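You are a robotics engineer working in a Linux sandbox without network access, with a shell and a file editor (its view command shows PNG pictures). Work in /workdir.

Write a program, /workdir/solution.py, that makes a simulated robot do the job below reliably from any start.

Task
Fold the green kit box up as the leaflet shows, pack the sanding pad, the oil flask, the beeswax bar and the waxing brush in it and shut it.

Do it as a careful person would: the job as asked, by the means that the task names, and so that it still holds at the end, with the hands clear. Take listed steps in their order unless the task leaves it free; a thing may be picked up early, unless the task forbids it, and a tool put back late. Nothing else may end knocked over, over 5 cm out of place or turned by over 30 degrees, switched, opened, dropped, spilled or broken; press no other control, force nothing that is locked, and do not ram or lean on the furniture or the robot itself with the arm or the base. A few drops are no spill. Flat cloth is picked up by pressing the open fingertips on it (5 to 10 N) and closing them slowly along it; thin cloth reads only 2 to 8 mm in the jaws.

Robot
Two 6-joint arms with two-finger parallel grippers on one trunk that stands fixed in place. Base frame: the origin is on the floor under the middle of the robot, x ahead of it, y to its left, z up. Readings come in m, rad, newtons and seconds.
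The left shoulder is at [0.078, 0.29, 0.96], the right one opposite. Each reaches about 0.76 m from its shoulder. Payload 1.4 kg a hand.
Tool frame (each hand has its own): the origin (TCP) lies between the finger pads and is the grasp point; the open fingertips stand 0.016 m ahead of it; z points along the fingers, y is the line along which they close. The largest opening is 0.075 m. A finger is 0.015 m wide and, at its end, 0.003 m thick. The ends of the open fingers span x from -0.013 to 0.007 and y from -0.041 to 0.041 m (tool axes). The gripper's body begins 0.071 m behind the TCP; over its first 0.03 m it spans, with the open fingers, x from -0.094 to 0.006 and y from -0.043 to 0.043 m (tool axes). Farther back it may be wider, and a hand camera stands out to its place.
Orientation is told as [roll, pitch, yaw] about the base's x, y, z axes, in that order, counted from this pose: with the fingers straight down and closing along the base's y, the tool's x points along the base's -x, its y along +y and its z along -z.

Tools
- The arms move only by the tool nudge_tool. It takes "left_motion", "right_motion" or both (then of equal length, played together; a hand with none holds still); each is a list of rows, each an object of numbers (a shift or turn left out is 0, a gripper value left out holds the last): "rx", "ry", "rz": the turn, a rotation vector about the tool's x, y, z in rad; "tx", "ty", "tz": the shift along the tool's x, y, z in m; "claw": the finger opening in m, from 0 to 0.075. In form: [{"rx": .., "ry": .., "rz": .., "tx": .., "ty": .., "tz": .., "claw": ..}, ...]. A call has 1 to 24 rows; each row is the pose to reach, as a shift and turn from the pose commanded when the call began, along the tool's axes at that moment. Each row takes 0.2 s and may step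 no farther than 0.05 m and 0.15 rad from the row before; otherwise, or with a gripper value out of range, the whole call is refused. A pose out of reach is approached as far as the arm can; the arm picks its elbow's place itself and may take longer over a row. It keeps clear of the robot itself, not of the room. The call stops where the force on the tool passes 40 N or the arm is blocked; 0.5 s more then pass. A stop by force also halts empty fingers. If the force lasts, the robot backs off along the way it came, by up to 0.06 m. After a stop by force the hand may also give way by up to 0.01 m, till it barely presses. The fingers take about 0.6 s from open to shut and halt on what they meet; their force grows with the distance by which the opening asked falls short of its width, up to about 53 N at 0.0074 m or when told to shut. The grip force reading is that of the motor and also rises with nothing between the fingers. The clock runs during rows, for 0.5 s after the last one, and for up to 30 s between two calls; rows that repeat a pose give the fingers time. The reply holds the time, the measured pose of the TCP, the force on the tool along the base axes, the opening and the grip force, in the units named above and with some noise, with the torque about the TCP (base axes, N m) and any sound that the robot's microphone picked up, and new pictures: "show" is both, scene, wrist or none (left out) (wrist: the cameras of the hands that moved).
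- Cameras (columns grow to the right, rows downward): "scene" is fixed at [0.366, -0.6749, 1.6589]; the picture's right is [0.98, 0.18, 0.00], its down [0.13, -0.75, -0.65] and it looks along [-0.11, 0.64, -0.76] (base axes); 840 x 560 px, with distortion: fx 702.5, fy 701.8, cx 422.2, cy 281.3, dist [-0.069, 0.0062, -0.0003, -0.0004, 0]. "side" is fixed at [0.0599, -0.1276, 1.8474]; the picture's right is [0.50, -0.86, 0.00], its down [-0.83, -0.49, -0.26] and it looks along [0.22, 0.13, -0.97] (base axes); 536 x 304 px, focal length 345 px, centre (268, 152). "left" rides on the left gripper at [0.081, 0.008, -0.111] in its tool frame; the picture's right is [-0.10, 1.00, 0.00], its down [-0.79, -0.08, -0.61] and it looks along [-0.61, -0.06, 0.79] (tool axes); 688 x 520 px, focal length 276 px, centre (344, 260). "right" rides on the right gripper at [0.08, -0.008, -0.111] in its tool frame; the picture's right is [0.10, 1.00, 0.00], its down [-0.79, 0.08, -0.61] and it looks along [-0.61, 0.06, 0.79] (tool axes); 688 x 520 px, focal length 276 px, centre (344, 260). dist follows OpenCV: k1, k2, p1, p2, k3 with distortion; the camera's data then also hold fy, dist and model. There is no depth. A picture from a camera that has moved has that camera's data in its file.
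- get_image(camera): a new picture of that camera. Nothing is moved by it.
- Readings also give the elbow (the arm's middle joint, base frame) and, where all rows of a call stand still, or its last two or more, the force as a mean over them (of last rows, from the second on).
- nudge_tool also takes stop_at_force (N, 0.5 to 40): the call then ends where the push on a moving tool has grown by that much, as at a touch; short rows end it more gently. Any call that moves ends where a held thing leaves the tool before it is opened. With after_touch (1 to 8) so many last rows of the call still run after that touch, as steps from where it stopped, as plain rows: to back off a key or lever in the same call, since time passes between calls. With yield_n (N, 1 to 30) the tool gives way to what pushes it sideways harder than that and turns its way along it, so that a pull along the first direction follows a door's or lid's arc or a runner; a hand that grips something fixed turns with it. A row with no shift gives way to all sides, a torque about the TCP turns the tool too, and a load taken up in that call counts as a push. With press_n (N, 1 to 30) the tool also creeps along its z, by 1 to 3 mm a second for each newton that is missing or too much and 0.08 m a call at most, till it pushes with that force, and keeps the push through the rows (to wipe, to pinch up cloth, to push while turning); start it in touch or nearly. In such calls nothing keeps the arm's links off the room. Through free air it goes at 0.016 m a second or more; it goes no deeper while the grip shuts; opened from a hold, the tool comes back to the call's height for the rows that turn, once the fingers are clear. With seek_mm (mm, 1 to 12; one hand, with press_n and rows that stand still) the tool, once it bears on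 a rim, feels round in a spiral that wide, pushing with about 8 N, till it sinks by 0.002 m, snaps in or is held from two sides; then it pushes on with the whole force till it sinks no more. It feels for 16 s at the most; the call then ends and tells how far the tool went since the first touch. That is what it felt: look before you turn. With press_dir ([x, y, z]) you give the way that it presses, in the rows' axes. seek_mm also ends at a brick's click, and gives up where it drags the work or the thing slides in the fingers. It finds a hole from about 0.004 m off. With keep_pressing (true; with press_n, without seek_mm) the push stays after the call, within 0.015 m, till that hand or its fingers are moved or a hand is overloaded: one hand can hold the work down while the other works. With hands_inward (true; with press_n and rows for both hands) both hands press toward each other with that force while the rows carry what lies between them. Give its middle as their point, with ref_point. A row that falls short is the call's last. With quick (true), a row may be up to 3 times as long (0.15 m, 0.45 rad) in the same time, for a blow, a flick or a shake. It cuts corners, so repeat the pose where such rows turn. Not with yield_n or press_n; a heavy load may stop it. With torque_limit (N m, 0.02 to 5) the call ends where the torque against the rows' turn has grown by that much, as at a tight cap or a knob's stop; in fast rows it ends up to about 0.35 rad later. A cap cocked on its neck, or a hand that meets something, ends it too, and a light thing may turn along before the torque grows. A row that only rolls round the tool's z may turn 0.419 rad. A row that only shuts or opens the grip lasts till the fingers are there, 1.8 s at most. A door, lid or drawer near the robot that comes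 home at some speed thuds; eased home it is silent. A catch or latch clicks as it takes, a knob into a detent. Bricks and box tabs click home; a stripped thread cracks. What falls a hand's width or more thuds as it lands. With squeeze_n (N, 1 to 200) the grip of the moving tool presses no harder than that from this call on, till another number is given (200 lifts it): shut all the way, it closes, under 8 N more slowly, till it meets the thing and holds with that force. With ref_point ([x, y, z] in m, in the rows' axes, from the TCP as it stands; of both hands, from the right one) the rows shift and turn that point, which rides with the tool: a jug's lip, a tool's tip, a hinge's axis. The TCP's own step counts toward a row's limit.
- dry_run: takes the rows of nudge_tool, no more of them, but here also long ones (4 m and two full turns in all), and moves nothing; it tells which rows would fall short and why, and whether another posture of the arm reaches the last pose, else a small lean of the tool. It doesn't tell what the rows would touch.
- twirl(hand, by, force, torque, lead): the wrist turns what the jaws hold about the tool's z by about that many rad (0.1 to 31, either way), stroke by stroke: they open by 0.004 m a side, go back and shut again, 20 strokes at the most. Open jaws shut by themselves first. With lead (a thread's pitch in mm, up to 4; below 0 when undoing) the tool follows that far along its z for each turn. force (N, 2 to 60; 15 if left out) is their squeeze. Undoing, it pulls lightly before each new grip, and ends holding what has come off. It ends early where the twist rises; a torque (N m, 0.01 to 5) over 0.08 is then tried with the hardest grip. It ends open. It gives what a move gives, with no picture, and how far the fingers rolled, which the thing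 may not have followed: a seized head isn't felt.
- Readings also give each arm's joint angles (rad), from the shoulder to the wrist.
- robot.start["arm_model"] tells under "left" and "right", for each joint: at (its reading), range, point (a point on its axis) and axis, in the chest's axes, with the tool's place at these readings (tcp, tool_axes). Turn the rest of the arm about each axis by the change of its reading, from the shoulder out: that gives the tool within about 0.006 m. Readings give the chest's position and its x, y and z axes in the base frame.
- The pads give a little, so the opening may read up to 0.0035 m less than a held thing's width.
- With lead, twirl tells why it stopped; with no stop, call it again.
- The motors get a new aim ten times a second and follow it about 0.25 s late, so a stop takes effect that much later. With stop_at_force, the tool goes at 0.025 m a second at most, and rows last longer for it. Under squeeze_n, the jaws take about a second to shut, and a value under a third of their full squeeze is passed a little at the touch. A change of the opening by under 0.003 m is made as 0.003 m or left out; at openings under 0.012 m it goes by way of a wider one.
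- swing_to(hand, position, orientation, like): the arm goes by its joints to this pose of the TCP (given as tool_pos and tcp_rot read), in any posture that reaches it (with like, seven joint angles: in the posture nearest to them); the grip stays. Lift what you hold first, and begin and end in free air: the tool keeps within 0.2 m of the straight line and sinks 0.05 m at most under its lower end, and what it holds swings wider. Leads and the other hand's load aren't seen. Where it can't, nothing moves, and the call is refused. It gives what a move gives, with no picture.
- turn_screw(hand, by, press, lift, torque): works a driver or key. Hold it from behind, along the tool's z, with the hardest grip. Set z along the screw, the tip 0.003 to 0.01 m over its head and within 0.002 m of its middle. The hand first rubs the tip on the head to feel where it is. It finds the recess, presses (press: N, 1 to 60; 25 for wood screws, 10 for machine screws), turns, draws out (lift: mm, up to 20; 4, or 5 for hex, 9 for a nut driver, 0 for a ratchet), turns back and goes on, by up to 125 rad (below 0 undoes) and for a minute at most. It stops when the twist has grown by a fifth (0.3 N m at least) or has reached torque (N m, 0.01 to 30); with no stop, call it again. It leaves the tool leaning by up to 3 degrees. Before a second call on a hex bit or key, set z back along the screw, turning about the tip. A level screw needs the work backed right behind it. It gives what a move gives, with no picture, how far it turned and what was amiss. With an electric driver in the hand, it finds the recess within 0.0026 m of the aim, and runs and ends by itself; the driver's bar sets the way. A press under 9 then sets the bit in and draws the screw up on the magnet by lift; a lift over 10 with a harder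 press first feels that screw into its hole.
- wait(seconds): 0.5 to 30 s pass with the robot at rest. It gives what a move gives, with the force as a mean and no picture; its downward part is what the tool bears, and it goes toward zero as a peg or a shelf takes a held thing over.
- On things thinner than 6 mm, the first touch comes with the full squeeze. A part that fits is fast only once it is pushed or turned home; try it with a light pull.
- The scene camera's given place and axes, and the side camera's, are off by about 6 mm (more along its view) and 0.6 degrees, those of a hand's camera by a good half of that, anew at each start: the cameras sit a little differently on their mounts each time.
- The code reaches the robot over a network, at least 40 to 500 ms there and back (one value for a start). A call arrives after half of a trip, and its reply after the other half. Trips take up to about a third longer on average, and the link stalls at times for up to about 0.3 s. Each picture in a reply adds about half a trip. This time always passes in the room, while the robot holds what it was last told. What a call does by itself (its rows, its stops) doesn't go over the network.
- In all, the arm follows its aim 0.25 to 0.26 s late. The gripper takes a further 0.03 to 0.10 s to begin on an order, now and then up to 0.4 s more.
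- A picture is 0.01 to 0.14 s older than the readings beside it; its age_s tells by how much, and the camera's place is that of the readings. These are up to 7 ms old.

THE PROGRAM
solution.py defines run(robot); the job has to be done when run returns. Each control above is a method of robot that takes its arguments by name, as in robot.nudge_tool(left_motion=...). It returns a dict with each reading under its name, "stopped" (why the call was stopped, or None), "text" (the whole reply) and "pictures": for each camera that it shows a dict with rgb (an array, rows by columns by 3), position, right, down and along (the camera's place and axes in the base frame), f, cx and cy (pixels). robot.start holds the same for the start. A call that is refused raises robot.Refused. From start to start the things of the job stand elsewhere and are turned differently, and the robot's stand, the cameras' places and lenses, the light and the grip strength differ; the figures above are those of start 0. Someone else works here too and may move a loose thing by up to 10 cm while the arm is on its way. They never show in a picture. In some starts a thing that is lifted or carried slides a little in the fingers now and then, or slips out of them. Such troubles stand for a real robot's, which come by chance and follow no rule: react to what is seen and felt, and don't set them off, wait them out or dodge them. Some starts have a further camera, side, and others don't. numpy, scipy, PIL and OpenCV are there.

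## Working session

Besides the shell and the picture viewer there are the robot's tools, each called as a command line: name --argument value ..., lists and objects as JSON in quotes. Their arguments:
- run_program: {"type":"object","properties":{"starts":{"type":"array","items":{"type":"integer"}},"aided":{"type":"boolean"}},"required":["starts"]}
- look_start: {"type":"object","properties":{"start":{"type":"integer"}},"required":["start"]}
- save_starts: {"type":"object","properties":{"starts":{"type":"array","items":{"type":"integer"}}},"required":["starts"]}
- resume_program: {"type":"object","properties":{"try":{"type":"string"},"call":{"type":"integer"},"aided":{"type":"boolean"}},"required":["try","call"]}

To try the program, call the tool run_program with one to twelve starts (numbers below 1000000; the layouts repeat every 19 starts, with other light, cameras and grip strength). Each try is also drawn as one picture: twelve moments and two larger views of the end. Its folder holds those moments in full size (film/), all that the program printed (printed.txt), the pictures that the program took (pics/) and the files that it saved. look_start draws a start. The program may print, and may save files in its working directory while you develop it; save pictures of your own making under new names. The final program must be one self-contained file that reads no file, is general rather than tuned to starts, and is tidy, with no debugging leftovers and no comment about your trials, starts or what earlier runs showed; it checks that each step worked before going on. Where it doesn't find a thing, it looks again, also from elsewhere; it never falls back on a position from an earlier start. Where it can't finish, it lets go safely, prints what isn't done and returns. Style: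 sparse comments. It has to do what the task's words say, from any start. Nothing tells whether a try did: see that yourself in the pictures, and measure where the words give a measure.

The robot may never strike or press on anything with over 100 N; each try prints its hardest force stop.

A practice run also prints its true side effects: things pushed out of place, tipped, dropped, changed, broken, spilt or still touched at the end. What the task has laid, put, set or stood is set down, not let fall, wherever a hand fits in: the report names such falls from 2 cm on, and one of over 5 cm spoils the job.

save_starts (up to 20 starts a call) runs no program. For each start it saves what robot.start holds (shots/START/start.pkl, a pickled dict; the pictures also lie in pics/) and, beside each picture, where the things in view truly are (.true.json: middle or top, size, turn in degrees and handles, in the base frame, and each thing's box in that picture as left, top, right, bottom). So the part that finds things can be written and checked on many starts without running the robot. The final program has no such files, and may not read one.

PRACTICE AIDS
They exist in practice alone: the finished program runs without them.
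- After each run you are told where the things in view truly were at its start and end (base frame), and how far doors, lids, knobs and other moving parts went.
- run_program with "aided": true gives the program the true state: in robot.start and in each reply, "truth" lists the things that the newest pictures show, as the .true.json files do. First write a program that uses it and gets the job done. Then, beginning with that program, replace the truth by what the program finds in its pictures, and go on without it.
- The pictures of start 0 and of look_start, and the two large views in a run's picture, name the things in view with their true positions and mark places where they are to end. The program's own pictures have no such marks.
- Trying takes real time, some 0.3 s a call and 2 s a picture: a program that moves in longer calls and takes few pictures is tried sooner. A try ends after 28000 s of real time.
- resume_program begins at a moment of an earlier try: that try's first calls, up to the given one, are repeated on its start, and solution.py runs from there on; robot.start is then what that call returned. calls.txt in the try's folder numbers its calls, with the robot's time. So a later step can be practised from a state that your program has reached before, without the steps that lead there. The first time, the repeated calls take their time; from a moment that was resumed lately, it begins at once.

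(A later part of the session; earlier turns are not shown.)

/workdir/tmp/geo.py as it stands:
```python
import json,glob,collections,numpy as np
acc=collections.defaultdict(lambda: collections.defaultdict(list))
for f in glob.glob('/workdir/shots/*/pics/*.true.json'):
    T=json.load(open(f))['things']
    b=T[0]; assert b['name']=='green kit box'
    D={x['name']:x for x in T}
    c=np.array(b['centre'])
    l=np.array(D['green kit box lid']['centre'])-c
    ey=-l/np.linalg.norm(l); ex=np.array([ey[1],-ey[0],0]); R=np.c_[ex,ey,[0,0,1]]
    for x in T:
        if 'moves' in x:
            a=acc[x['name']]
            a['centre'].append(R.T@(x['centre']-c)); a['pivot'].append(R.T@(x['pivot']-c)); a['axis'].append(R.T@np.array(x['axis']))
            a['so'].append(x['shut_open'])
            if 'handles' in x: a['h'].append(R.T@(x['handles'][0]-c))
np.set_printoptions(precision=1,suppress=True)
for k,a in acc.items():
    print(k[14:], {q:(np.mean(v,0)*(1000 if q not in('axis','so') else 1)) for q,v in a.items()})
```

```bash
cd /workdir; for s in 15 12 5; do grep -A11 "lift the" runs/022_start$s/log.txt | grep -v "look\|w 7[0-9]/-1\|holder\|^--\|fold the\|w 0/" | sed 's/ | 0.*//' | cut -c1-130; done
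```

```text
r lift the left side ((-0.03, -38, 180, 0, 50), ('base', (0, 0.03), 132, 38, 225)) cost 3.8 reach 0.0 {}
   34 r  err [-5.8 -2.3 -4. ] load [-5.6 -1.2 -9.6] w 75/74 g 0 
  STOPPED stopped in row 1 (right hand): the arm was blocked (hand on something outside); the commanded pose is now the measured o
  STOP call 36 right rows 1 q [ 27.   67.1  55.5  32.2 -29.2 -39.9] last [ 29.   73.7  59.   42.3 -30.2 -38.7]
SETBACK stopped in row 1 (right hand): the arm was blocked (hand on something outside); the commanded pose is now the measured one
=> ls=2
r lift the left side ((-0.03, -38, 180, 0, 50), ('base', (0, 0.03), 132, 38, 225)) cost 3.8 reach 0.0 {}
   48 r  err [-4.2 -5.6 -3.6] load [-4.7  0.4 -9.4] w 74/74 g 1 
   50 r  err [-1.4 -4.3 -3.8] load [-5.1 -0.1 -9.5] w 60/74 g 7 
  STOPPED stopped in row 8 (right hand): the arm was blocked (hand on something outside); the commanded pose is now the measured o
  STOP call 52 right rows 8 q [ 32.7  51.7  89.9  -3.4 -11.6 -43.7] last [ 34.4  55.6  93.3   7.  -14.2 -43.1]
SETBACK stopped in row 8 (right hand): the arm was blocked (hand on something outside); the commanded pose is now the measured one
=> ls=6
r lift the left side ((-0.055, -28, 180, 0, 50), ('base', (0, 0.03), 132, 38, 225)) cost 3.1 reach 0.6 {}
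   64 r  err [-2.9 -4.5 -3.5] load [-5.1  1.2 -9.9] w 74/74 g 0 ls=5
   66 r  err [-3.3 -3.9 -3.6] load [-5.3  0.7 -9.9] w 59/74 g 9 ls=5
  STOPPED stopped in row 8 (right hand): the arm was blocked (hand on something outside); the commanded pose is now the measured o
  STOP call 68 right rows 8 q [ 33.5  50.9  87.8   6.3  -3.  -44.3] last [ 35.8  54.8  89.8  16.3  -6.9 -42.5]
SETBACK stopped in row 8 (right hand): the arm was blocked (hand on something outside); the commanded pose is now the measured one
=> ls=10
r lift the left side ((-0.055, -28, 180, 0, 50), ('base', (0, 0.03), 132, 38, 225)) cost 3.1 reach 0.6 {}
   80 r  err [-0.5 -6.3 -3.6] load [ -5.1   1.1 -10.6] w 74/74 g 0 ls=9
   82 r  err [-1.3 -5.5 -3.6] load [ -5.1   0.8 -10.6] w 56/74 g 8 ls=9
   84 r ls:37 err [ 1.8 -0.8 -4.5] load [-5.  -0.6 -9.5] w 49/58 g 11 ls=34
  STOPPED stopped in row 7 (right hand): the arm was blocked (hand on something outside); the commanded pose is now the measured o
  STOP call 86 right rows 7 q [ 39.9  48.5 105.5 -24.4  14.3 -51. ] last [ 41.7  52.8 108.3 -12.5   9.1 -48.7]
SETBACK stopped in row 7 (right hand): the arm was blocked (hand on something outside); the commanded pose is now the measured one
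=> ls=26
l lift the right side ((0, -15, 0, 0, 43), ('base', (0, -0.03), -98, 46, 135)) cost 0.9 reach 0.0 {'arm': -2}
   154 l  err [-1.3  3.2 -0.2] load [  6.3  -1.  -10.6] w 74/74 g 2 ls=78
   156 l  err [ 0.6  4.  -0.1] load [  6.3  -1.4 -10.8] w 60/74 g 7 ls=78
   158 l rs:23 err [-1.5 -0.4 -2.1] load [  5.2  -0.1 -10.9] w 55/62 g 8 ls=78 rs=22
   160 l rs:43 err [-4.4  0.3 -3.4] load [  4.8   0.2 -10.1] w 48/60 g 12 ls=77 rs=37
=> ls=77 rs=14
l lift the right side ((0, -15, 0, 0, 43), None) cost -2.2 reach 0.0 {'arm': -2}
   173 l  err [-1.3  3.1 -0.1] load [  6.9  -1.1 -10. ] w 75/74 g 0 ls=77 rs=14
   175 l  err [-1.8  4.5  0.4] load [  7.9  -2.4 -12.4] w 50/74 g 8 ls=77 rs=15
   177 l rs:37 err [ 1.   0.1 -1.1] load [  5.4  -0.2 -10.4] w 48/53 g 11 ls=77 rs=38
   179 l rs:56 err [ 1.8 -0.2 -1.8] load [  4.   -0.1 -10.9] w 48/53 g 10 ls=77 rs=57
=> ls=77 rs=25
l lift the inner wall ((0.012, 15, 0, 0, 50), None) cost -2.4 reach 0.0 {'arm': -2}
   272 l  err [-3.9 -1.3 -0.8] load [ 1.  -3.7 -8.9] w 74/74 g 1 ls=78 lfe=85 rs=76 rfe=87 rbe=-8
   274 l  err [-3.7 -0.7 -1.1] load [ 1.  -3.8 -8.9] w 62/74 g 7 ls=78 lfe=85 rs=76 rfe=87 rbe=-8
   276 l wt:13 iw:13 err [ 0.5  2.4 -1.9] load [  0.5  -3.2 -10.9] w 52/63 g 10 wt=12 iw=14 ls=78 lfe=85 rs=76 rfe=87 rbe=-8
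   278 l wt:25 iw:25 err [ 0.7  5.2 -2.8] load [  0.4  -3.4 -12.5] w 45/62 g 8 wt=9 iw=40 ls=78 lfe=82 rs=76 rfe=87 rbe=-8
=> iw=15 ls=78 lfe=82 rs=76 rfe=87 rbe=-8
MARK peeled 285 t 468.5 iw=15 ls=78 lfe=82 rs=76 rfe=87 rbe=-8
l lift the left side ((0.055, 0, 0, 0, 50), ('base', (0, -0.05), -111, 38, 90)) cost 2.6 reach 0.0 {}
   34 l  err [-3.3 -2.5 -5.1] load [ -6.1   0.8 -10.7] w 75/74 g 0 
   36 l  err [-4.6 -2.2 -5. ] load [ -6.2   0.8 -10.3] w 66/74 g 10 
   38 l ls:27 err [ 1.2 -0.3 -5.4] load [-6.5  0.4 -9.9] w 55/67 g 0 ls=6
   40 l ls:50 err [-18.3   1.2 -18.4] load [-4.3  1.  -9.2] w 6/64 g 0 ls=6
=> ls=6
l lift the left side ((0.03, 0, 0, 0, 43), None) cost -2.1 reach 0.0 {'arm': -4}
   53 l  err [-6.5 -0.2 -4.1] load [ -5.    0.6 -11.2] w 75/74 g 0 ls=6
   55 l  err [-2.2 -0.4 -5.4] load [ -5.7   0.4 -11.2] w 60/74 g 9 ls=6
   57 l ls:29 err [ 3.5  0.2 -5.5] load [-6.9  0.3 -9.4] w 49/62 g 6 ls=28
   59 l ls:49 err [ 4.   0.1 -6. ] load [-9.   0.3 -7.6] w 47/60 g 8 ls=45
=> ls=18
l lift the right side ((0, -15, 0, 0, 50), None) cost -2.6 reach 0.0 {}
   99 l  err [ 3.   4.5 -0.7] load [  6.1  -1.1 -10.2] w 74/74 g 2 ls=76
   101 l  err [-3.8  4.7 -0.6] load [  7.6  -2.4 -13.1] w 50/74 g 6 ls=76 rs=2
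   103 l rs:27 err [ 1.8 -0.5 -1.9] load [  4.4   0.4 -10.5] w 48/53 g 7 ls=76 rs=26
   105 l rs:50 err [ 2.2 -0.5 -2.5] load [  3.8   0.3 -10. ] w 48/53 g 7 ls=76 rs=49
=> ls=76 rs=20
l lift the inner wall ((0, 15, 0, 0, 50), None) cost -2.5 reach 0.0 {'box': -3}
   182 l  err [-4.5 -1.7 -3.3] load [-0.1 -2.7 -9.4] w 74/74 g 0 ls=73 lfe=84 rs=73 rfe=82
   184 l  err [-4.2  0.1 -3.5] load [-0.4 -2.9 -9.2] w 60/74 g 9 ls=73 lfe=84 rs=73 rfe=82
   186 l wt:13 iw:13 err [ 0.7  3.4 -2.5] load [-0.7 -3.1 -9.4] w 46/61 g 8 wt=10 iw=18 ls=73 lfe=84 rs=73 rfe=82
=> iw=2 ls=73 lfe=84 rs=73 rfe=82
l lift the inner wall ((0, 15, 0, 0, 50), None) cost -2.5 reach 0.0 {'box': -3}
   199 l  err [-4.9 -2.3 -3. ] load [-0.  -2.6 -9.8] w 75/74 g 0 iw=2 ls=73 lfe=84 rs=73 rfe=82
   201 l  err [-4.5 -0.9 -3.2] load [-0.1 -2.7 -9.7] w 61/74 g 7 iw=2 ls=73 lfe=84 rs=73 rfe=82
   203 l wt:14 iw:14 err [ 1.   3.7 -2.9] load [-0.7 -3.2 -8.7] w 47/63 g 9 wt=10 iw=19 ls=73 lfe=84 rs=73 rfe=82
   205 l wt:26 iw:26 err [ -4.9 -11.9 -10.6] load [ 1.   1.1 -9.1] w 31/62 g 0 iw=9 ls=89 lfe=123 rs=73 rfe=82
=> iw=9 ls=81 lfe=117 rs=73 rfe=82
l lift the inner wall ((0, 15, 0, 0, 43), None) cost -2.3 reach 0.0 {'box': -2}
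   218 l wt:4 iw:4 err [-5.2 -2.6 -2.4] load [-0.  -2.5 -9.1] w 75/74 g 0 iw=9 ls=76 lfe=84 rs=73 rfe=82
   220 l wt:4 iw:4 err [-4.5  1.1 -2.7] load [ 0.1 -3.1 -9.4] w 54/74 g 7 iw=9 ls=76 lfe=84 rs=73 rfe=82
   222 l wt:16 iw:16 err [ 0.3  0.2 -3. ] load [-1.3 -2.8 -6.9] w 48/59 g 9 wt=6 iw=27 ls=76 lfe=84 rs=73 rfe=82
   224 l wt:26 iw:26 err [0.7 0.6 0.4] load [-0.  -2.5 -9.9] w 38/59 g 9 wt=10 iw=46 ls=77 lfe=88 rs=73 rfe=82
=> iw=18 ls=82 lfe=94 rs=73 rfe=82
MARK peeled 231 t 286.1 iw=18 ls=82 lfe=94 rs=73 rfe=82
l lift the left side ((0.03, 0, 0, 0, 50), ('base', (0, -0.05), -108, 46, 90)) cost 2.7 reach 0.0 {}
   36 l  err [-2.1  0.2 -2.6] load [ -5.7   0.7 -11.6] w 75/74 g 0 
   38 l  err [-2.6  0.3 -2.8] load [ -5.7   0.8 -11.5] w 61/74 g 8 
   40 l ls:27 err [ 3.8  0.3 -3.9] load [-7.1  1.1 -8.1] w 49/62 g 14 ls=24
   42 l ls:50 err [ 6.6 -0.3 -0.8] load [-9.5  1.5 -8.3] w 39/60 g 10 ls=45
=> ls=19
r lift the right side ((0.055, 15, 180, 0, 43), ('base', (0, -0.03), 128, 38, 270)) cost 1.7 reach 0.2 {'arm': 0}
   85 r  err [ 3.3 -5.1 -0. ] load [  5.7   0.9 -12.3] w 75/74 g 2 ls=79
   87 r  err [-6.  -5.   0.2] load [  7.4   1.5 -13.4] w 46/74 g 7 ls=79 rs=2
   89 r rs:23 err [ 9.8 -0.9 -6. ] load [ 3.2 -0.9 -9.6] w 24/53 g 0 ls=79
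=> ls=79
r lift the right side ((0.055, 15, 180, 0, 43), None) cost -1.4 reach 0.3 {}
   102 r  err [ 3.1 -3.8 -0.5] load [  5.9   1.6 -12.3] w 75/74 g 1 ls=79
   104 r  err [ 0.1 -3.7 -0.3] load [  6.6   2.  -13.6] w 60/74 g 7 ls=79
   106 r rs:23 err [-3.4  0.2 -2.8] load [  4.9   0.1 -12.1] w 49/61 g 6 ls=79 rs=22
   108 r rs:43 err [-4.3  0.5 -4.6] load [  5.1  -0.1 -11.1] w 48/60 g 8 ls=79 rs=39
=> ls=79 rs=14
```

```bash
cd /workdir && ls && wc -l src/* && cat mk.sh res.sh && ls runs | tail -20
```

```text
__pycache__
mk.sh
old
pics
res.sh
runs
sheet.py
shots
sim.py
solution.py
src
start0
tmp
  125 src/arm.py
   78 src/box.py
    2 src/caldata.py
  102 src/dev.py
  292 src/eye.py
  299 src/fold.py
   58 src/geo.py
  100 src/kin.py
   32 src/p1.py
   18 src/p2.py
  237 src/rig.py
   50 src/survey.py
 1393 total
#!/bin/bash
cd /workdir; for f in kin arm box geo eye rig survey fold $(ls src | grep -E '^(pack|shut)\.py' | sed 's/.py//') dev "$@"; do cat src/$f.py; done > solution.py; python3 -m py_compile solution.py
#!/bin/bash
# res.sh RUN MARK files... : build with a saved state
f=$(ls /workdir/runs/$1*/ck_$2_*.txt); echo $f; shift 2
cd /workdir; ./mk.sh "$@"; echo "STATE = '$(cat $f)'" >> solution.py
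014_start15
015_start15
016_start15
017_start15
018_start15
019_start0
019_start15
019_start5
020_start15
021_start12
021_start15
021_start5
022_start12
022_start15
022_start5
023_start15
024_start15
025_start15
026_start15
027_start15
```

```bash
cd /workdir && cat src/kin.py src/arm.py src/box.py
```

```text
from itertools import product

import numpy as np
import cv2
from scipy.ndimage import map_coordinates
from scipy.spatial import ConvexHull
from scipy.spatial.distance import cdist
from scipy.spatial.transform import Rotation as Rot

HANDS = ('left', 'right')
EX, EY, EZ = np.eye(3)
DOWN = np.diag([-1.0, 1.0, -1.0])
rad, deg = np.radians, np.degrees


def unit(v):
    v = np.asarray(v, float)
    return v / np.linalg.norm(v)


def expm(w):
    return cv2.Rodrigues(np.asarray(w, float))[0]


def logm(R):
    return Rot.from_matrix(R).as_rotvec()


def frame(R=np.eye(3), p=(0, 0, 0)):
    T = np.eye(4)
    T[:3, :3], T[:3, 3] = R, p
    return T


def inv(T):
    return frame(T[:3, :3].T, -T[:3, :3].T @ T[:3, 3])


def apply(T, pts):
    return np.asarray(pts, float) @ T[:3, :3].T + T[:3, 3]


def wrap(a):
    return (a + np.pi) % (2 * np.pi) - np.pi


# ---------------------------------------------------------------- arm kinematics
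# joints: base yaw, shoulder, elbow, wrist pitch, wrist yaw, roll
UPPER, FORE, FORE_BEND, WRIST = 0.264, 0.2523, 0.2417, 0.074
TOOL_OFFSET = np.array([0.044, 0.0, 0.1667])
Q_LOW = np.array([-2.55, -1.53, 0.27, -1.535, -1.535, -2.059])
Q_HIGH = np.array([2.55, 2.05, 3.05, 1.535, 1.535, 2.059])
BASES = {'left': np.array([0.06, 0.3, 0.96]), 'right': np.array([0.06, -0.3, 0.96])}


def chain(hand, q):
    """The tool's pose, and a point and the axis of each joint."""
    R = expm(EZ * q[0])
    side = R[:, 1]
    pts = [BASES[hand], BASES[hand] + 0.02 * R[:, 0]]
    pts.append(pts[1] + UPPER * (R @ [np.sin(q[1]), 0, np.cos(q[1])]))
    a = q[1] + q[2] - FORE_BEND
    pts.append(pts[2] + FORE * (R @ [np.sin(a), 0, np.cos(a)]))
    R = R @ expm(EY * (q[1] + q[2] + q[3]))
    pts += 2 * [pts[3] + WRIST * R[:, 2]]
    axes = [EZ, side, side, side, R[:, 0]]
    R = R @ expm(EX * q[4]) @ expm(EZ * q[5])
    axes.append(R[:, 2])
    return frame(R, pts[4] + R @ TOOL_OFFSET), np.array(pts), np.array(axes)


def fk(hand, q):
    return chain(hand, q)[0]


def ik(hand, T):
    """Joint angles of a tool pose, and the length by which the arm falls short (below 0: to spare)."""
    R = T[:3, :3]
    w = T[:3, 3] - R @ TOOL_OFFSET - BASES[hand]
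    yaw = np.arctan2(w[1], w[0])
    L = expm(-EZ * yaw) @ R
    pitch = np.arctan2(L[0, 2], L[2, 2]) % (2 * np.pi)
    swing = -np.arcsin(np.clip(L[1, 2], -1, 1))
    roll = np.arctan2(L[1, 0], L[1, 1])
    r = np.hypot(w[0], w[1]) - 0.02 - WRIST * np.sin(pitch)
    h = w[2] - WRIST * np.cos(pitch)
    d = np.hypot(r, h)
    bend = np.arccos(np.clip((d * d - UPPER ** 2 - FORE ** 2) / (2 * UPPER * FORE), -1, 1))
    shoulder = np.arctan2(r, h) - np.arctan2(FORE * np.sin(bend), UPPER + FORE * np.cos(bend))
    elbow = bend + FORE_BEND
    return np.array([yaw, shoulder, elbow, pitch - shoulder - elbow, swing, roll]), d - UPPER - FORE


def jacobian(hand, q):
    T, pts, axes = chain(hand, q)
    return np.vstack([np.cross(axes, T[:3, 3] - pts).T, axes.T])


def read_pose(reply, hand):
    return frame(Rot.from_euler('xyz', reply[hand + '_tcp_rot']).as_matrix() @ DOWN, reply[hand + '_tool_pos'])


# ---------------------------------------------------------------- true arm pose from the readings
FRICTION = np.array([4.5, 12.0, 10.0, 7.5, 7.5, 7.0]) / 1000
STIFFNESS = np.array([75.0, 75.0, 80.0, 14.0, 12.0, 10.0])
BACKLASH = np.array([3.4, 0.7, 0.3, 0.3, 0.8, 0.7]) / 1000
# joint offsets, sag per N m, base turn and shift, camera turn and shift
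PRIOR_MEAN = np.r_[np.zeros(6), 0.001, 0.001, 0.01, 0.01, np.zeros(12)]
PRIOR_SD = np.r_[[0.015] * 3, [0.045] * 3, 0.001, 0.0015, 0.005, 0.008, [0.006] * 3, [0.003] * 3, [0.005] * 3, [0.003] * 3]
TIP_Z = 0.016
MOST_OFFSET = 0.2  # an arm that lags its aim by much more counts as blocked


def gravity_torques(hand, q):
    T, pts, axes = chain(hand, q)
    mass = np.array([1.47, 0.98, 0.47, 0.4, 0.9])
    at = np.array([(pts[1] + pts[2]) / 2, (pts[2] + pts[3]) / 2, pts[3], pts[4], apply(T, [-0.044, 0, -0.11])])
    out = []
    for j in range(1, 5):
        lever = mass[j - 1:] @ (at[j - 1:] - pts[j])
        out.append(9.81 * (lever[0] * axes[j][1] - lever[1] * axes[j][0]))
    return np.array(out)


class Arm:
    def __init__(self, hand, start):
        self.hand = hand
        self.x = PRIOR_MEAN.copy()
        self.mount = inv(read_pose(start, hand)) @ cam_pose(start['pictures'][hand])
        self.resync(start)
        self.read(start)

    def resync(self, reply):
        self.cmd = read_pose(reply, self.hand)
        self.aim = self.spring = ik(self.hand, self.cmd)[0]
        self.way, self.bias, self.fade, self.strain = np.zeros((4, 6))

    def read(self, reply):
        self.q = ik(self.hand, read_pose(reply, self.hand))[0]
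        self.lag = np.tanh((ik(self.hand, self.cmd)[0] - self.q) / 0.004)
        self.width = reply[self.hand + '_width']
        self.grip = reply[self.hand + '_grip_force']
        self.force = np.array(reply.get(self.hand + '_mean force', reply[self.hand + '_wrist_force']))

    def true_pose(self, q, lag, x=None, load=None):
        x = self.x if x is None else x
        load = gravity_torques(self.hand, q) if load is None else load
        return frame(expm(x[10:13]), x[13:16]) @ fk(self.hand, q + x[:6] + np.r_[0, x[6:10] * load, 0] - BACKLASH * lag)

    def camera_mount(self, x=None):
        x = self.x if x is None else x
        return self.mount @ frame(expm(x[16:19]), x[19:22])

    @property
    def pose(self):
        return self.true_pose(self.q, self.lag)

    @property
    def goal(self):
        return self.true_pose(self.aim, np.zeros(6))

    def joints_for(self, T):
        x = self.x
        q, short = ik(self.hand, inv(frame(expm(x[10:13]), x[13:16])) @ T)
        return q - x[:6] - np.r_[0, x[6:10] * gravity_torques(self.hand, q), 0], short

    def command(self, step):
        """The pose to command so that the soft joints come to the step's pose, or push from there with its force."""
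        q, short = self.joints_for(step.T)
        if short > 0.02 or (q < Q_LOW - 0.15).any() or (q > Q_HIGH + 0.15).any():
            raise Trouble(f'a pose is out of the {self.hand} arm\'s reach')
        self.bias = np.where(np.abs(self.bias) > np.abs(self.fade), self.bias - self.fade, 0)
        offsets = self.bias + self.yielding(q, step.push, step.point)
        offsets = offsets / max(1.0, np.abs(offsets).max() / MOST_OFFSET)
        spring, self.strain = q + offsets, offsets * STIFFNESS
        self.way = np.clip(self.way + (spring - self.spring) / 0.004, -1, 1)
        self.aim, self.spring = q, spring
        return fk(self.hand, np.clip(spring + (FRICTION + BACKLASH) * self.way, Q_LOW, Q_HIGH))

    def yielding(self, q, force, point):
        return self.levers(q, point) @ force / STIFFNESS

    def levers(self, q, point=(0, 0, TIP_Z)):
        T, pts, axes = chain(self.hand, q)
        return np.cross(axes, apply(T, point) - pts)

    def load(self, offsets):
        """The force at the fingertips that goes with these deflections of the joints."""
        return np.linalg.lstsq(self.levers(self.q) / (FRICTION * STIFFNESS)[:, None], offsets / FRICTION, rcond=None)[0]

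    def make_up(self, gain, limit):
        self.bias = self.bias + gain * (self.aim - self.q + BACKLASH * self.lag)
        self.bias *= min(1.0, limit / (np.linalg.norm(self.load(self.bias)) + 1e-9))

    def rows(self, targets):
        out = []
        for T, claw in targets:
            D = inv(self.cmd) @ T
            out.append(dict(zip(('tx', 'ty', 'tz', 'rx', 'ry', 'rz'), map(float, np.r_[D[:3, 3], logm(D[:3, :3])]))))
            if claw is not None:
                out[-1]['claw'] = float(np.clip(claw, 0, OPEN))
        self.cmd = targets[-1][0]
        return out


def between(A, B, t):
    return frame(A[:3, :3] @ expm(logm(A[:3, :3].T @ B[:3, :3]) * t), A[:3, 3] + (B[:3, 3] - A[:3, 3]) * t)


def line(A, B, step=0.03, turn=0.12):
    n = int(max(np.linalg.norm(B[:3, 3] - A[:3, 3]) / step, np.linalg.norm(logm(A[:3, :3].T @ B[:3, :3])) / turn)) + 1
    return [between(A, B, (i + 1) / n) for i in range(n)]


def tool(z, x=None, y=None):
    """Tool axes with z along z and with x or y as near as can be to the given way."""
    z = unit(z)
    x = np.cross(y, z) if x is None else np.asarray(x, float)
    x = unit(x - z * (x @ z))
    return np.c_[x, np.cross(z, x), z]


def at_point(R, point, own=(0, 0, TIP_Z)):
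    """The tool pose with axes R that puts the hand's own point at the given point."""
    return frame(R, np.asarray(point, float) - R @ np.asarray(own, float))


# ---------------------------------------------------------------- the box
# Flat, in mm: the base's middle is the origin, the front wall lies toward +y and the lid toward -y.
TABLE = 0.74
CARD = 0.003


def panel_table():
    """For each panel: its parent, a point of its crease, the way it runs from there, and its outline."""
    def rect(x0, x1, y0, y1):
        return [(x0, y0), (x1, y0), (x1, y1), (x0, y1)]
    wing = [(87.1, -134), (96, -136), (105.5, -142.3), (114.5, -152.8), (123.3, -166.5), (131.8, -183), (131.8, -242.4), (87.1, -259.5)]
    ear = [(95, 70.8), (142.6, 70.8), (142.6, 112), (132.7, 131), (95, 131)]
    table = {
        'base': (None, (0, 0), (1, 0), rect(-91.5, 91.5, -74.1, 74.1)),
        'front wall': ('base', (0, 74.1), (0, 1), rect(-92.8, 92.8, 74.1, 127)),
        'wall top': ('front wall', (0, 127), (0, 1), rect(-88.8, 88.8, 127, 134)),
        'inner wall': ('wall top', (0, 134), (0, 1), [(-88.6, 134), (88.6, 134), (85.3, 186), (-85.3, 186)]),
        'back wall': ('base', (0, -74.1), (0, -1), rect(-91.8, 91.8, -127.1, -74.1)),
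        'lid': ('back wall', (0, -127.1), (0, -1), rect(-87.3, 87.3, -264.9, -127.1)),
        'flap': ('lid', (0, -264.9), (0, -1), [(-82, -264.9), (82, -264.9), (71.5, -309.4), (-71.5, -309.4)])}
    for s, name in ((1, 'left'), (-1, 'right')):
        table[name + ' side'] = ('base', (91.5 * s, 0), (s, 0), rect(91.5 * s, 144.6 * s, -72.2, 72.2))
        table[name + ' wing'] = ('lid', (87.1 * s, -212), (s, 0), [(x * s, y) for x, y in wing])
        for t, end in ((1, 'front'), (-1, 'back')):
            table[f'{name} {end} ear'] = (name + ' side', (118.8 * s, 70.8 * t), (0, t), [(x * s, y * t) for x, y in ear])
    return table


class Panel:
    """Its own frame lies in the crease, x running out along the card and z out of its inner face."""

    def __init__(self, parent, pivot, out, outline):
        self.parent = parent
        self.flat = frame(np.c_[[*out, 0], [-out[1], out[0], 0], EZ], np.r_[pivot, 1.5] / 1000)
        self.outline = apply(inv(self.flat), np.c_[outline, np.full(len(outline), 1.5)] / 1000)
        self.low, self.high = self.outline.min(0) - EZ * CARD / 2, self.outline.max(0) + EZ * CARD / 2
        self.length, self.width = self.high[0], self.high[1] - self.low[1]


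PANELS = {name: Panel(*entry) for name, entry in panel_table().items()}
LINKS = {name: inv(PANELS[p.parent].flat) @ p.flat if p.parent else p.flat for name, p in PANELS.items()}


def bend(angle):
    c, s = np.cos(rad(angle)), np.sin(rad(angle))
    return frame([[c, 0, -s], [0, 1, 0], [s, 0, c]])


def kept_angle(angle):
    """What a crease keeps of a fold."""
    return max(0.0, 0.56 * (angle - 12), 0.65 * angle - 14.4)


class Box:
    def __init__(self, pose, angles=None):
        self.pose, self.angles = pose, dict(angles or dict.fromkeys(PANELS, 0.0))
        self.frames = {}
        for name, panel in PANELS.items():
            self.frames[name] = self.frames.get(panel.parent, pose) @ LINKS[name] @ bend(self.angles[name])

    def folded(self, angles):
        return Box(self.pose, {**self.angles, **angles})

    def moved(self, pose):
        return Box(pose, self.angles)

    def crease(self, name):
        return self.frames[PANELS[name].parent] @ LINKS[name]

    def gaps(self, spheres, names=PANELS):
        out = np.full(len(spheres), 1.0)
        for name in names:
            F, panel = self.frames[name], PANELS[name]
            p = (spheres[:, :3] - F[:3, 3]) @ F[:3, :3]
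            out = np.minimum(out, np.linalg.norm(p - np.clip(p, panel.low, panel.high), axis=1))
        return out - spheres[:, 3]
```

```bash
cd /workdir && cat src/geo.py src/rig.py
```

```text
# ---------------------------------------------------------------- shapes of the hands
OPEN = 0.075
# a finger from its tip back, in mm: z, the x of its sloping back, its thickness; its front is at x = 7
PROFILE = np.array([(16, -3, 1.5), (-13, -25, 6), (-36, -48, 14), (-55, -92, 21), (-71, -92, 21)])


def finger_at(z):
    return [np.interp(-z, -PROFILE[:, 0], PROFILE[:, i]) for i in (1, 2)]


def finger_spheres():
    out = []
    for z in (15, 9, 2, -6, -15, -25, -37, -50, -64):
        back, thick = finger_at(z)
        out += [(x, thick / 2, z, thick / 2) for x in np.linspace(back + thick / 4, 7 - thick / 2, int((7 - back) / max(thick, 9)) + 2)]
    return np.array(out) / 1000


def finger_edges():
    out = []
    for z in np.arange(16, -56, -1.5):
        back, thick = finger_at(z)
        out += [(x, y, z) for x in (7, back) for y in (0, thick)]
    return np.array(out) / 1000


FINGER, EDGES = finger_spheres(), finger_edges()
BODY = np.array([(x, y, -86, 19) for x in (-80, -56, -32, -8) for y in (-29, 0, 29)] + [(-44, 0, z, 32) for z in (-115, -140, -165, -190)]
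                + [(x, 0, -123, 9) for x in (0, 15, 30, 45, 60)] + [(86, 0, -120, 24)]) / 1000
# how far each sphere of an arm lies behind the fingertips
SETBACK = np.r_[np.tile(TIP_Z - FINGER[:, 2], 2), TIP_Z - BODY[:, 2], np.full(14, 0.3)]


def arm_spheres(hand, T, width, q):
    own = np.vstack([(FINGER + [0, width / 2, 0, 0]) * [1, s, 1, 1] for s in (1, -1)] + [BODY])
    _, pts, axes = chain(hand, q)
    links = [np.r_[pts[4] + 0.06 * s * axes[4], 0.04] for s in (1, -1)] + [np.r_[pts[3], 0.05]]
    links += [np.r_[a + (b - a) * t, 0.045] for a, b, n in ((pts[3], pts[2], 6), (pts[2], pts[1], 5)) for t in np.arange(1, n + 1) / n]
    return np.vstack([np.c_[apply(T, own[:, :3]), own[:, 3]], links])


def gaps_between(A, B):
    return (cdist(A[:, :3], B[:, :3]) - B[:, 3]).min(1) - A[:, 3]


def gaps_to_block(spheres, F, low, high):
    p = (spheres[:, :3] - F[:3, 3]) @ F[:3, :3]
    return np.linalg.norm(p - np.clip(p, low, high), axis=1) - spheres[:, 3]


def turn(axis, degrees):
    return expm(np.asarray(axis, float) * rad(degrees))


def shifted(T, by):
    return frame(T[:3, :3], T[:3, 3] + by)


# ---------------------------------------------------------------- moving
HOPELESS = 60


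class Trouble(Exception):
    pass


class Setback(Trouble):
    pass


class Step:
    """A pose of the hand, with its opening, the force that it pushes with, and the box as it then stands.

    Where the work can give way in one direction only, that is its normal, and load is the force expected along it.
    """

    def __init__(self, T, claw=None, push=np.zeros(3), point=(0, 0, TIP_Z), box=None, normal=None, load=0.0, slant=np.zeros(3)):
        self.T, self.claw, self.push, self.point, self.box = T, claw, push, point, box
        self.normal, self.load, self.slant = normal, load, slant


def tip_of(T):
    return apply(T, (0, 0, TIP_Z))


def stand_gap(spheres):
    return gaps_to_block(spheres[:-5], np.eye(4), (-0.3, -0.5, 0), (0.15, 0.5, 0.89)).min() - 0.026


def other(hand):
    return HANDS[hand == 'left']


class Rig:
    carrying = None

    def __init__(self, robot):
        self.robot, self.reply = robot, robot.start
        self.arms = {hand: Arm(hand, robot.start) for hand in HANDS}
        self.sight = Sight(self.arms, robot.start['pictures'])
        self.leaflet = None
        self.sounds = []
        self.holder = self.holding = None

    def note(self, reply):
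        self.reply = reply
        for arm in self.arms.values():
            arm.read(reply)
        self.sounds += [word for word in ('click', 'thud') if word in reply['text']]

    @property
    def box(self):
        return self.sight.box

    def pictures(self, *cameras):
        out = []
        for name in cameras:
            if name in HANDS or name in self.sight.mounts:
                data = self.robot.get_image(camera=name)['pictures'][name]
                if name in HANDS:
                    self.arms[name].q = ik(name, cam_pose(data) @ inv(self.arms[name].mount))[0]
                out.append(self.sight.prepare(name, data))
        return out

    def look(self, *cameras):
        found = []
        for picture in self.pictures(*cameras):
            if picture.camera in HANDS and picture.camera != self.holder:
                self.sight.drift(picture.camera)
                self.sight.see_fingers(picture)
            found.append(self.sight.fit(picture))
        return max(found)

    def send(self, paths, rest=0, **options):
        """Plays the steps of one or both hands."""
        count = max(map(len, paths.values())) + rest
        rows, last = [], {hand: self.arms[hand].cmd for hand in paths}
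        for i in range(count):
            steps = {hand: path[min(i, len(path) - 1)] for hand, path in paths.items()}
            goal = {hand: self.arms[hand].command(step) for hand, step in steps.items()}
            parts = max(len(line(last[hand], goal[hand], 0.048, 0.145)) for hand in paths)
            rows += [{hand: (between(last[hand], goal[hand], (j + 1) / parts), steps[hand].claw) for hand in paths} for j in range(parts)]
            last = goal
        for k in range(0, len(rows), 24):
            motions = {hand + '_motion': self.arms[hand].rows([row[hand] for row in rows[k:k + 24]]) for hand in paths}
            reply = self.robot.nudge_tool(**motions, **options)
            self.note(reply)
            if reply['stopped']:
                for arm in self.arms.values():
                    arm.resync(reply)
                if 'left the tool' in reply['stopped'] and not self.carrying:
                    return self.send({**({self.holder: [self.holding]} if self.holder else {}), **{hand: path[-1:] for hand, path in paths.items()}}, 1, **options)
                self.holder = None
                raise Setback(reply['stopped'])
        for hand in paths:
            if np.linalg.norm(tip_of(self.arms[hand].pose) - tip_of(self.arms[hand].goal)) > 0.04:
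                self.reset(hand)
                raise Setback(f'the {hand} hand did not go where it was told')

    def reset(self, hand):
        """Brings the arm's aim back to where the hand is."""
        target = np.array(self.reply[hand + '_tool_pos']) + 0.01 * EZ, self.reply[hand + '_tcp_rot']
        self.note(self.robot.swing_to(hand=hand, position=list(map(float, target[0])), orientation=list(map(float, target[1])), like=self.reply[hand + '_joint angles']))
        self.arms[hand].resync({hand + '_tool_pos': target[0], hand + '_tcp_rot': target[1]})
        if self.holder == hand:
            self.holder = None

    def move(self, hand, T, claw=None, step=0.03, **options):
        self.send({hand: [Step(P, claw) for P in line(self.arms[hand].goal, T, step)]}, **options)

    def follow(self, hand, steps, limit=14.0, gain=0.7):
        """Goes step by step against a load, making up for what the soft joints fall short."""
        arm = self.arms[hand]
        free, extra = arm.bias, 0.0
        for step in steps:
            if step.normal is not None:
                force = np.clip(0.7 * step.load + extra, 0, limit)
                arm.bias = free + arm.levers(arm.q) @ (force * step.slant) / STIFFNESS
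            self.send({hand: [step]})
            if step.normal is None:
                arm.make_up(gain, limit)
            else:
                behind = (tip_of(step.T) - tip_of(arm.pose)) @ step.normal
                extra = force - 0.7 * step.load + gain * behind / ((arm.levers(arm.q) @ step.normal) ** 2 / STIFFNESS).sum()
            self.trace(hand, step)

    def trace(self, hand, step):
        pass

    def ease(self, hand, steps, rows=5):
        """Goes through the steps while giving up what follow has made up."""
        arm = self.arms[hand]
        arm.fade = arm.bias / rows
        self.send({hand: steps}, rest=max(0, rows - len(steps)))
        arm.bias, arm.fade = np.zeros(6), np.zeros(6)

    # ------------------------------------------------------------ choosing how to hold the hand
    def spheres(self, hand):
        arm = self.arms[hand]
        return arm_spheres(hand, arm.pose, arm.width, arm.q)

    def swept(self, hand, steps):
        arm = self.arms[hand]
        return np.vstack([arm_spheres(hand, s.T, arm.width if s.claw is None else s.claw, arm.joints_for(s.T)[0]) for s in steps])

    def reach_cost(self, hand, T):
        q, short = self.arms[hand].joints_for(T)
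        over = np.maximum(np.maximum(Q_LOW - q, q - Q_HIGH) + rad(12), 0) / rad(6)
        return (over ** 4).sum() + (max(0, short + 0.04) / 0.018) ** 4, q

    def room_cost(self, hand, step, q, rival, free=False):
        """How near the arm comes to the furniture, the box and the other arm; free: the fingertips count too."""
        S = arm_spheres(hand, step.T, self.arms[hand].width if step.claw is None else step.claw, q)
        want = np.clip(0.2 * SETBACK - 0.006, 0.015 if free else -1, 0.025)
        near = (SETBACK > 0.05) | free
        gaps = {'table': (S[:, 2] - S[:, 3] - TABLE - want)[near],
                'leaflet': gaps_to_block(S, self.leaflet, (0, -0.225, 0), (0.05, 0.225, 0.31)) - np.maximum(want, 0.004),
                'stand': 2 * stand_gap(S),
                'box': ((step.box or self.box).gaps(S) - want * 0.7)[near],
                'arm': gaps_between(S, rival) - 0.02 if rival is not None else np.ones(1)}
        self.tight = {name: gap.min() for name, gap in gaps.items()}
        return sum((max(0, -gap) / 0.006) ** 3 for gap in self.tight.values())

    def strain_cost(self, hand, step, q):
        """How near the command for the step's force comes to the most that the joints take, and to the stand."""
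        offsets = self.arms[hand].yielding(q, step.push + min(step.load, 14) * step.slant, step.point)
        if not offsets.any():
            return 0.0
        aim = q + offsets
        over = np.maximum(np.maximum(Q_LOW - aim, aim - Q_HIGH), 0).max()
        return (max(0, np.abs(offsets).max() / MOST_OFFSET - 0.7) / 0.2) ** 2 + (over / 0.05) ** 2 + (max(0, -stand_gap(arm_spheres(hand, fk(hand, aim), OPEN, aim))) / 0.003) ** 3

    def cost(self, hand, steps, rival, ceiling=np.inf, free=False):
        reach = [self.reach_cost(hand, step.T) for step in steps]
        worst = max(c for c, _ in reach) + sum(np.abs(a[1] - b[1]).max() > 2.5 for a, b in zip(reach, reach[1:])) * 100
        room = 0.0
        for step, (_, q) in zip(steps, reach):
            if worst + room >= ceiling:
                break
            room = max(room, self.room_cost(hand, step, q, rival, free) + self.strain_cost(hand, step, q))
        return worst + room

    def choose(self, hand, options, steps_of, rival=None, ceiling=HOPELESS, free=False):
        """Of (dislike, option) pairs, the option whose steps are best in reach and clear, and its cost."""
        best, pick = ceiling, None
        for dislike, option in sorted(options, key=lambda pair: pair[0]):
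            if dislike >= best:
                break
            cost = dislike + self.cost(hand, steps_of(option), rival, best - dislike, free)
            if cost < best:
                best, pick = cost, option
        return pick, best

    # ------------------------------------------------------------ through free air
    def joint_path(self, hand, poses):
        arm = self.arms[hand]
        qs = [arm.joints_for(T)[0] for T in poses]
        out = []
        for a, b in zip(qs, qs[1:]):
            count = int(np.abs(b - a).max() / 0.11) + 1
            out += [arm.true_pose(a + (b - a) * (i + 1) / count, np.zeros(6)) for i in range(count)]
        return out

    def raised(self, hand, T, height):
        """The pose lifted till the fingertips are that high over the table, drawn in as far as the reach needs."""
        T = shifted(T, EZ * max(0, TABLE + height - apply(T, (0, 0, TIP_Z))[2]))
        inward = unit((BASES[hand] - T[:3, 3]) * [1, 1, 0])
        q = self.arms[hand].joints_for(T)[0]
        for _ in range(12):
            q, short = self.arms[hand].joints_for(T)
            if short < -0.01:
                break
            T = shifted(T, 0.01 * inward)
        return self.arms[hand].true_pose(np.clip(q, Q_LOW + 0.04, Q_HIGH - 0.04), np.zeros(6))

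    def travel(self, hand, T, claw=None):
        """Up from where the hand is, over, and down to the pose."""
        arm, rival = self.arms[hand], self.spheres(other(hand))
        here, best = arm.goal, (np.inf, None)
        for dislike, height, by_home in ((0, 0.08, False), (0.5, 0.12, False), (1, 0.17, False), (1.5, 0.23, False), (2, 0.12, True), (3, 0.2, True)):
            if dislike >= best[0]:
                break
            top, over = self.raised(hand, here, height), self.raised(hand, T, height)
            across = self.joint_path(hand, [top] + [home_pose(hand)] * by_home + [over])
            cost = dislike + max(self.room_cost(hand, Step(P, claw), arm.joints_for(P)[0], rival, True) for P in [top] + across)
            if cost < best[0]:
                best = cost, [Step(P) for P in self.joint_path(hand, [here] + line(here, top)[:-1] + [top])], across + self.joint_path(hand, line(over, T, 0.025))
        self.travel_cost = best[0]
        self.send({hand: best[1] + [Step(P, claw) for P in best[2] + [T]]})


def home_pose(hand):
    return frame(DOWN, (0.33, 0.33 if hand == 'left' else -0.36, TABLE + 0.19))
```

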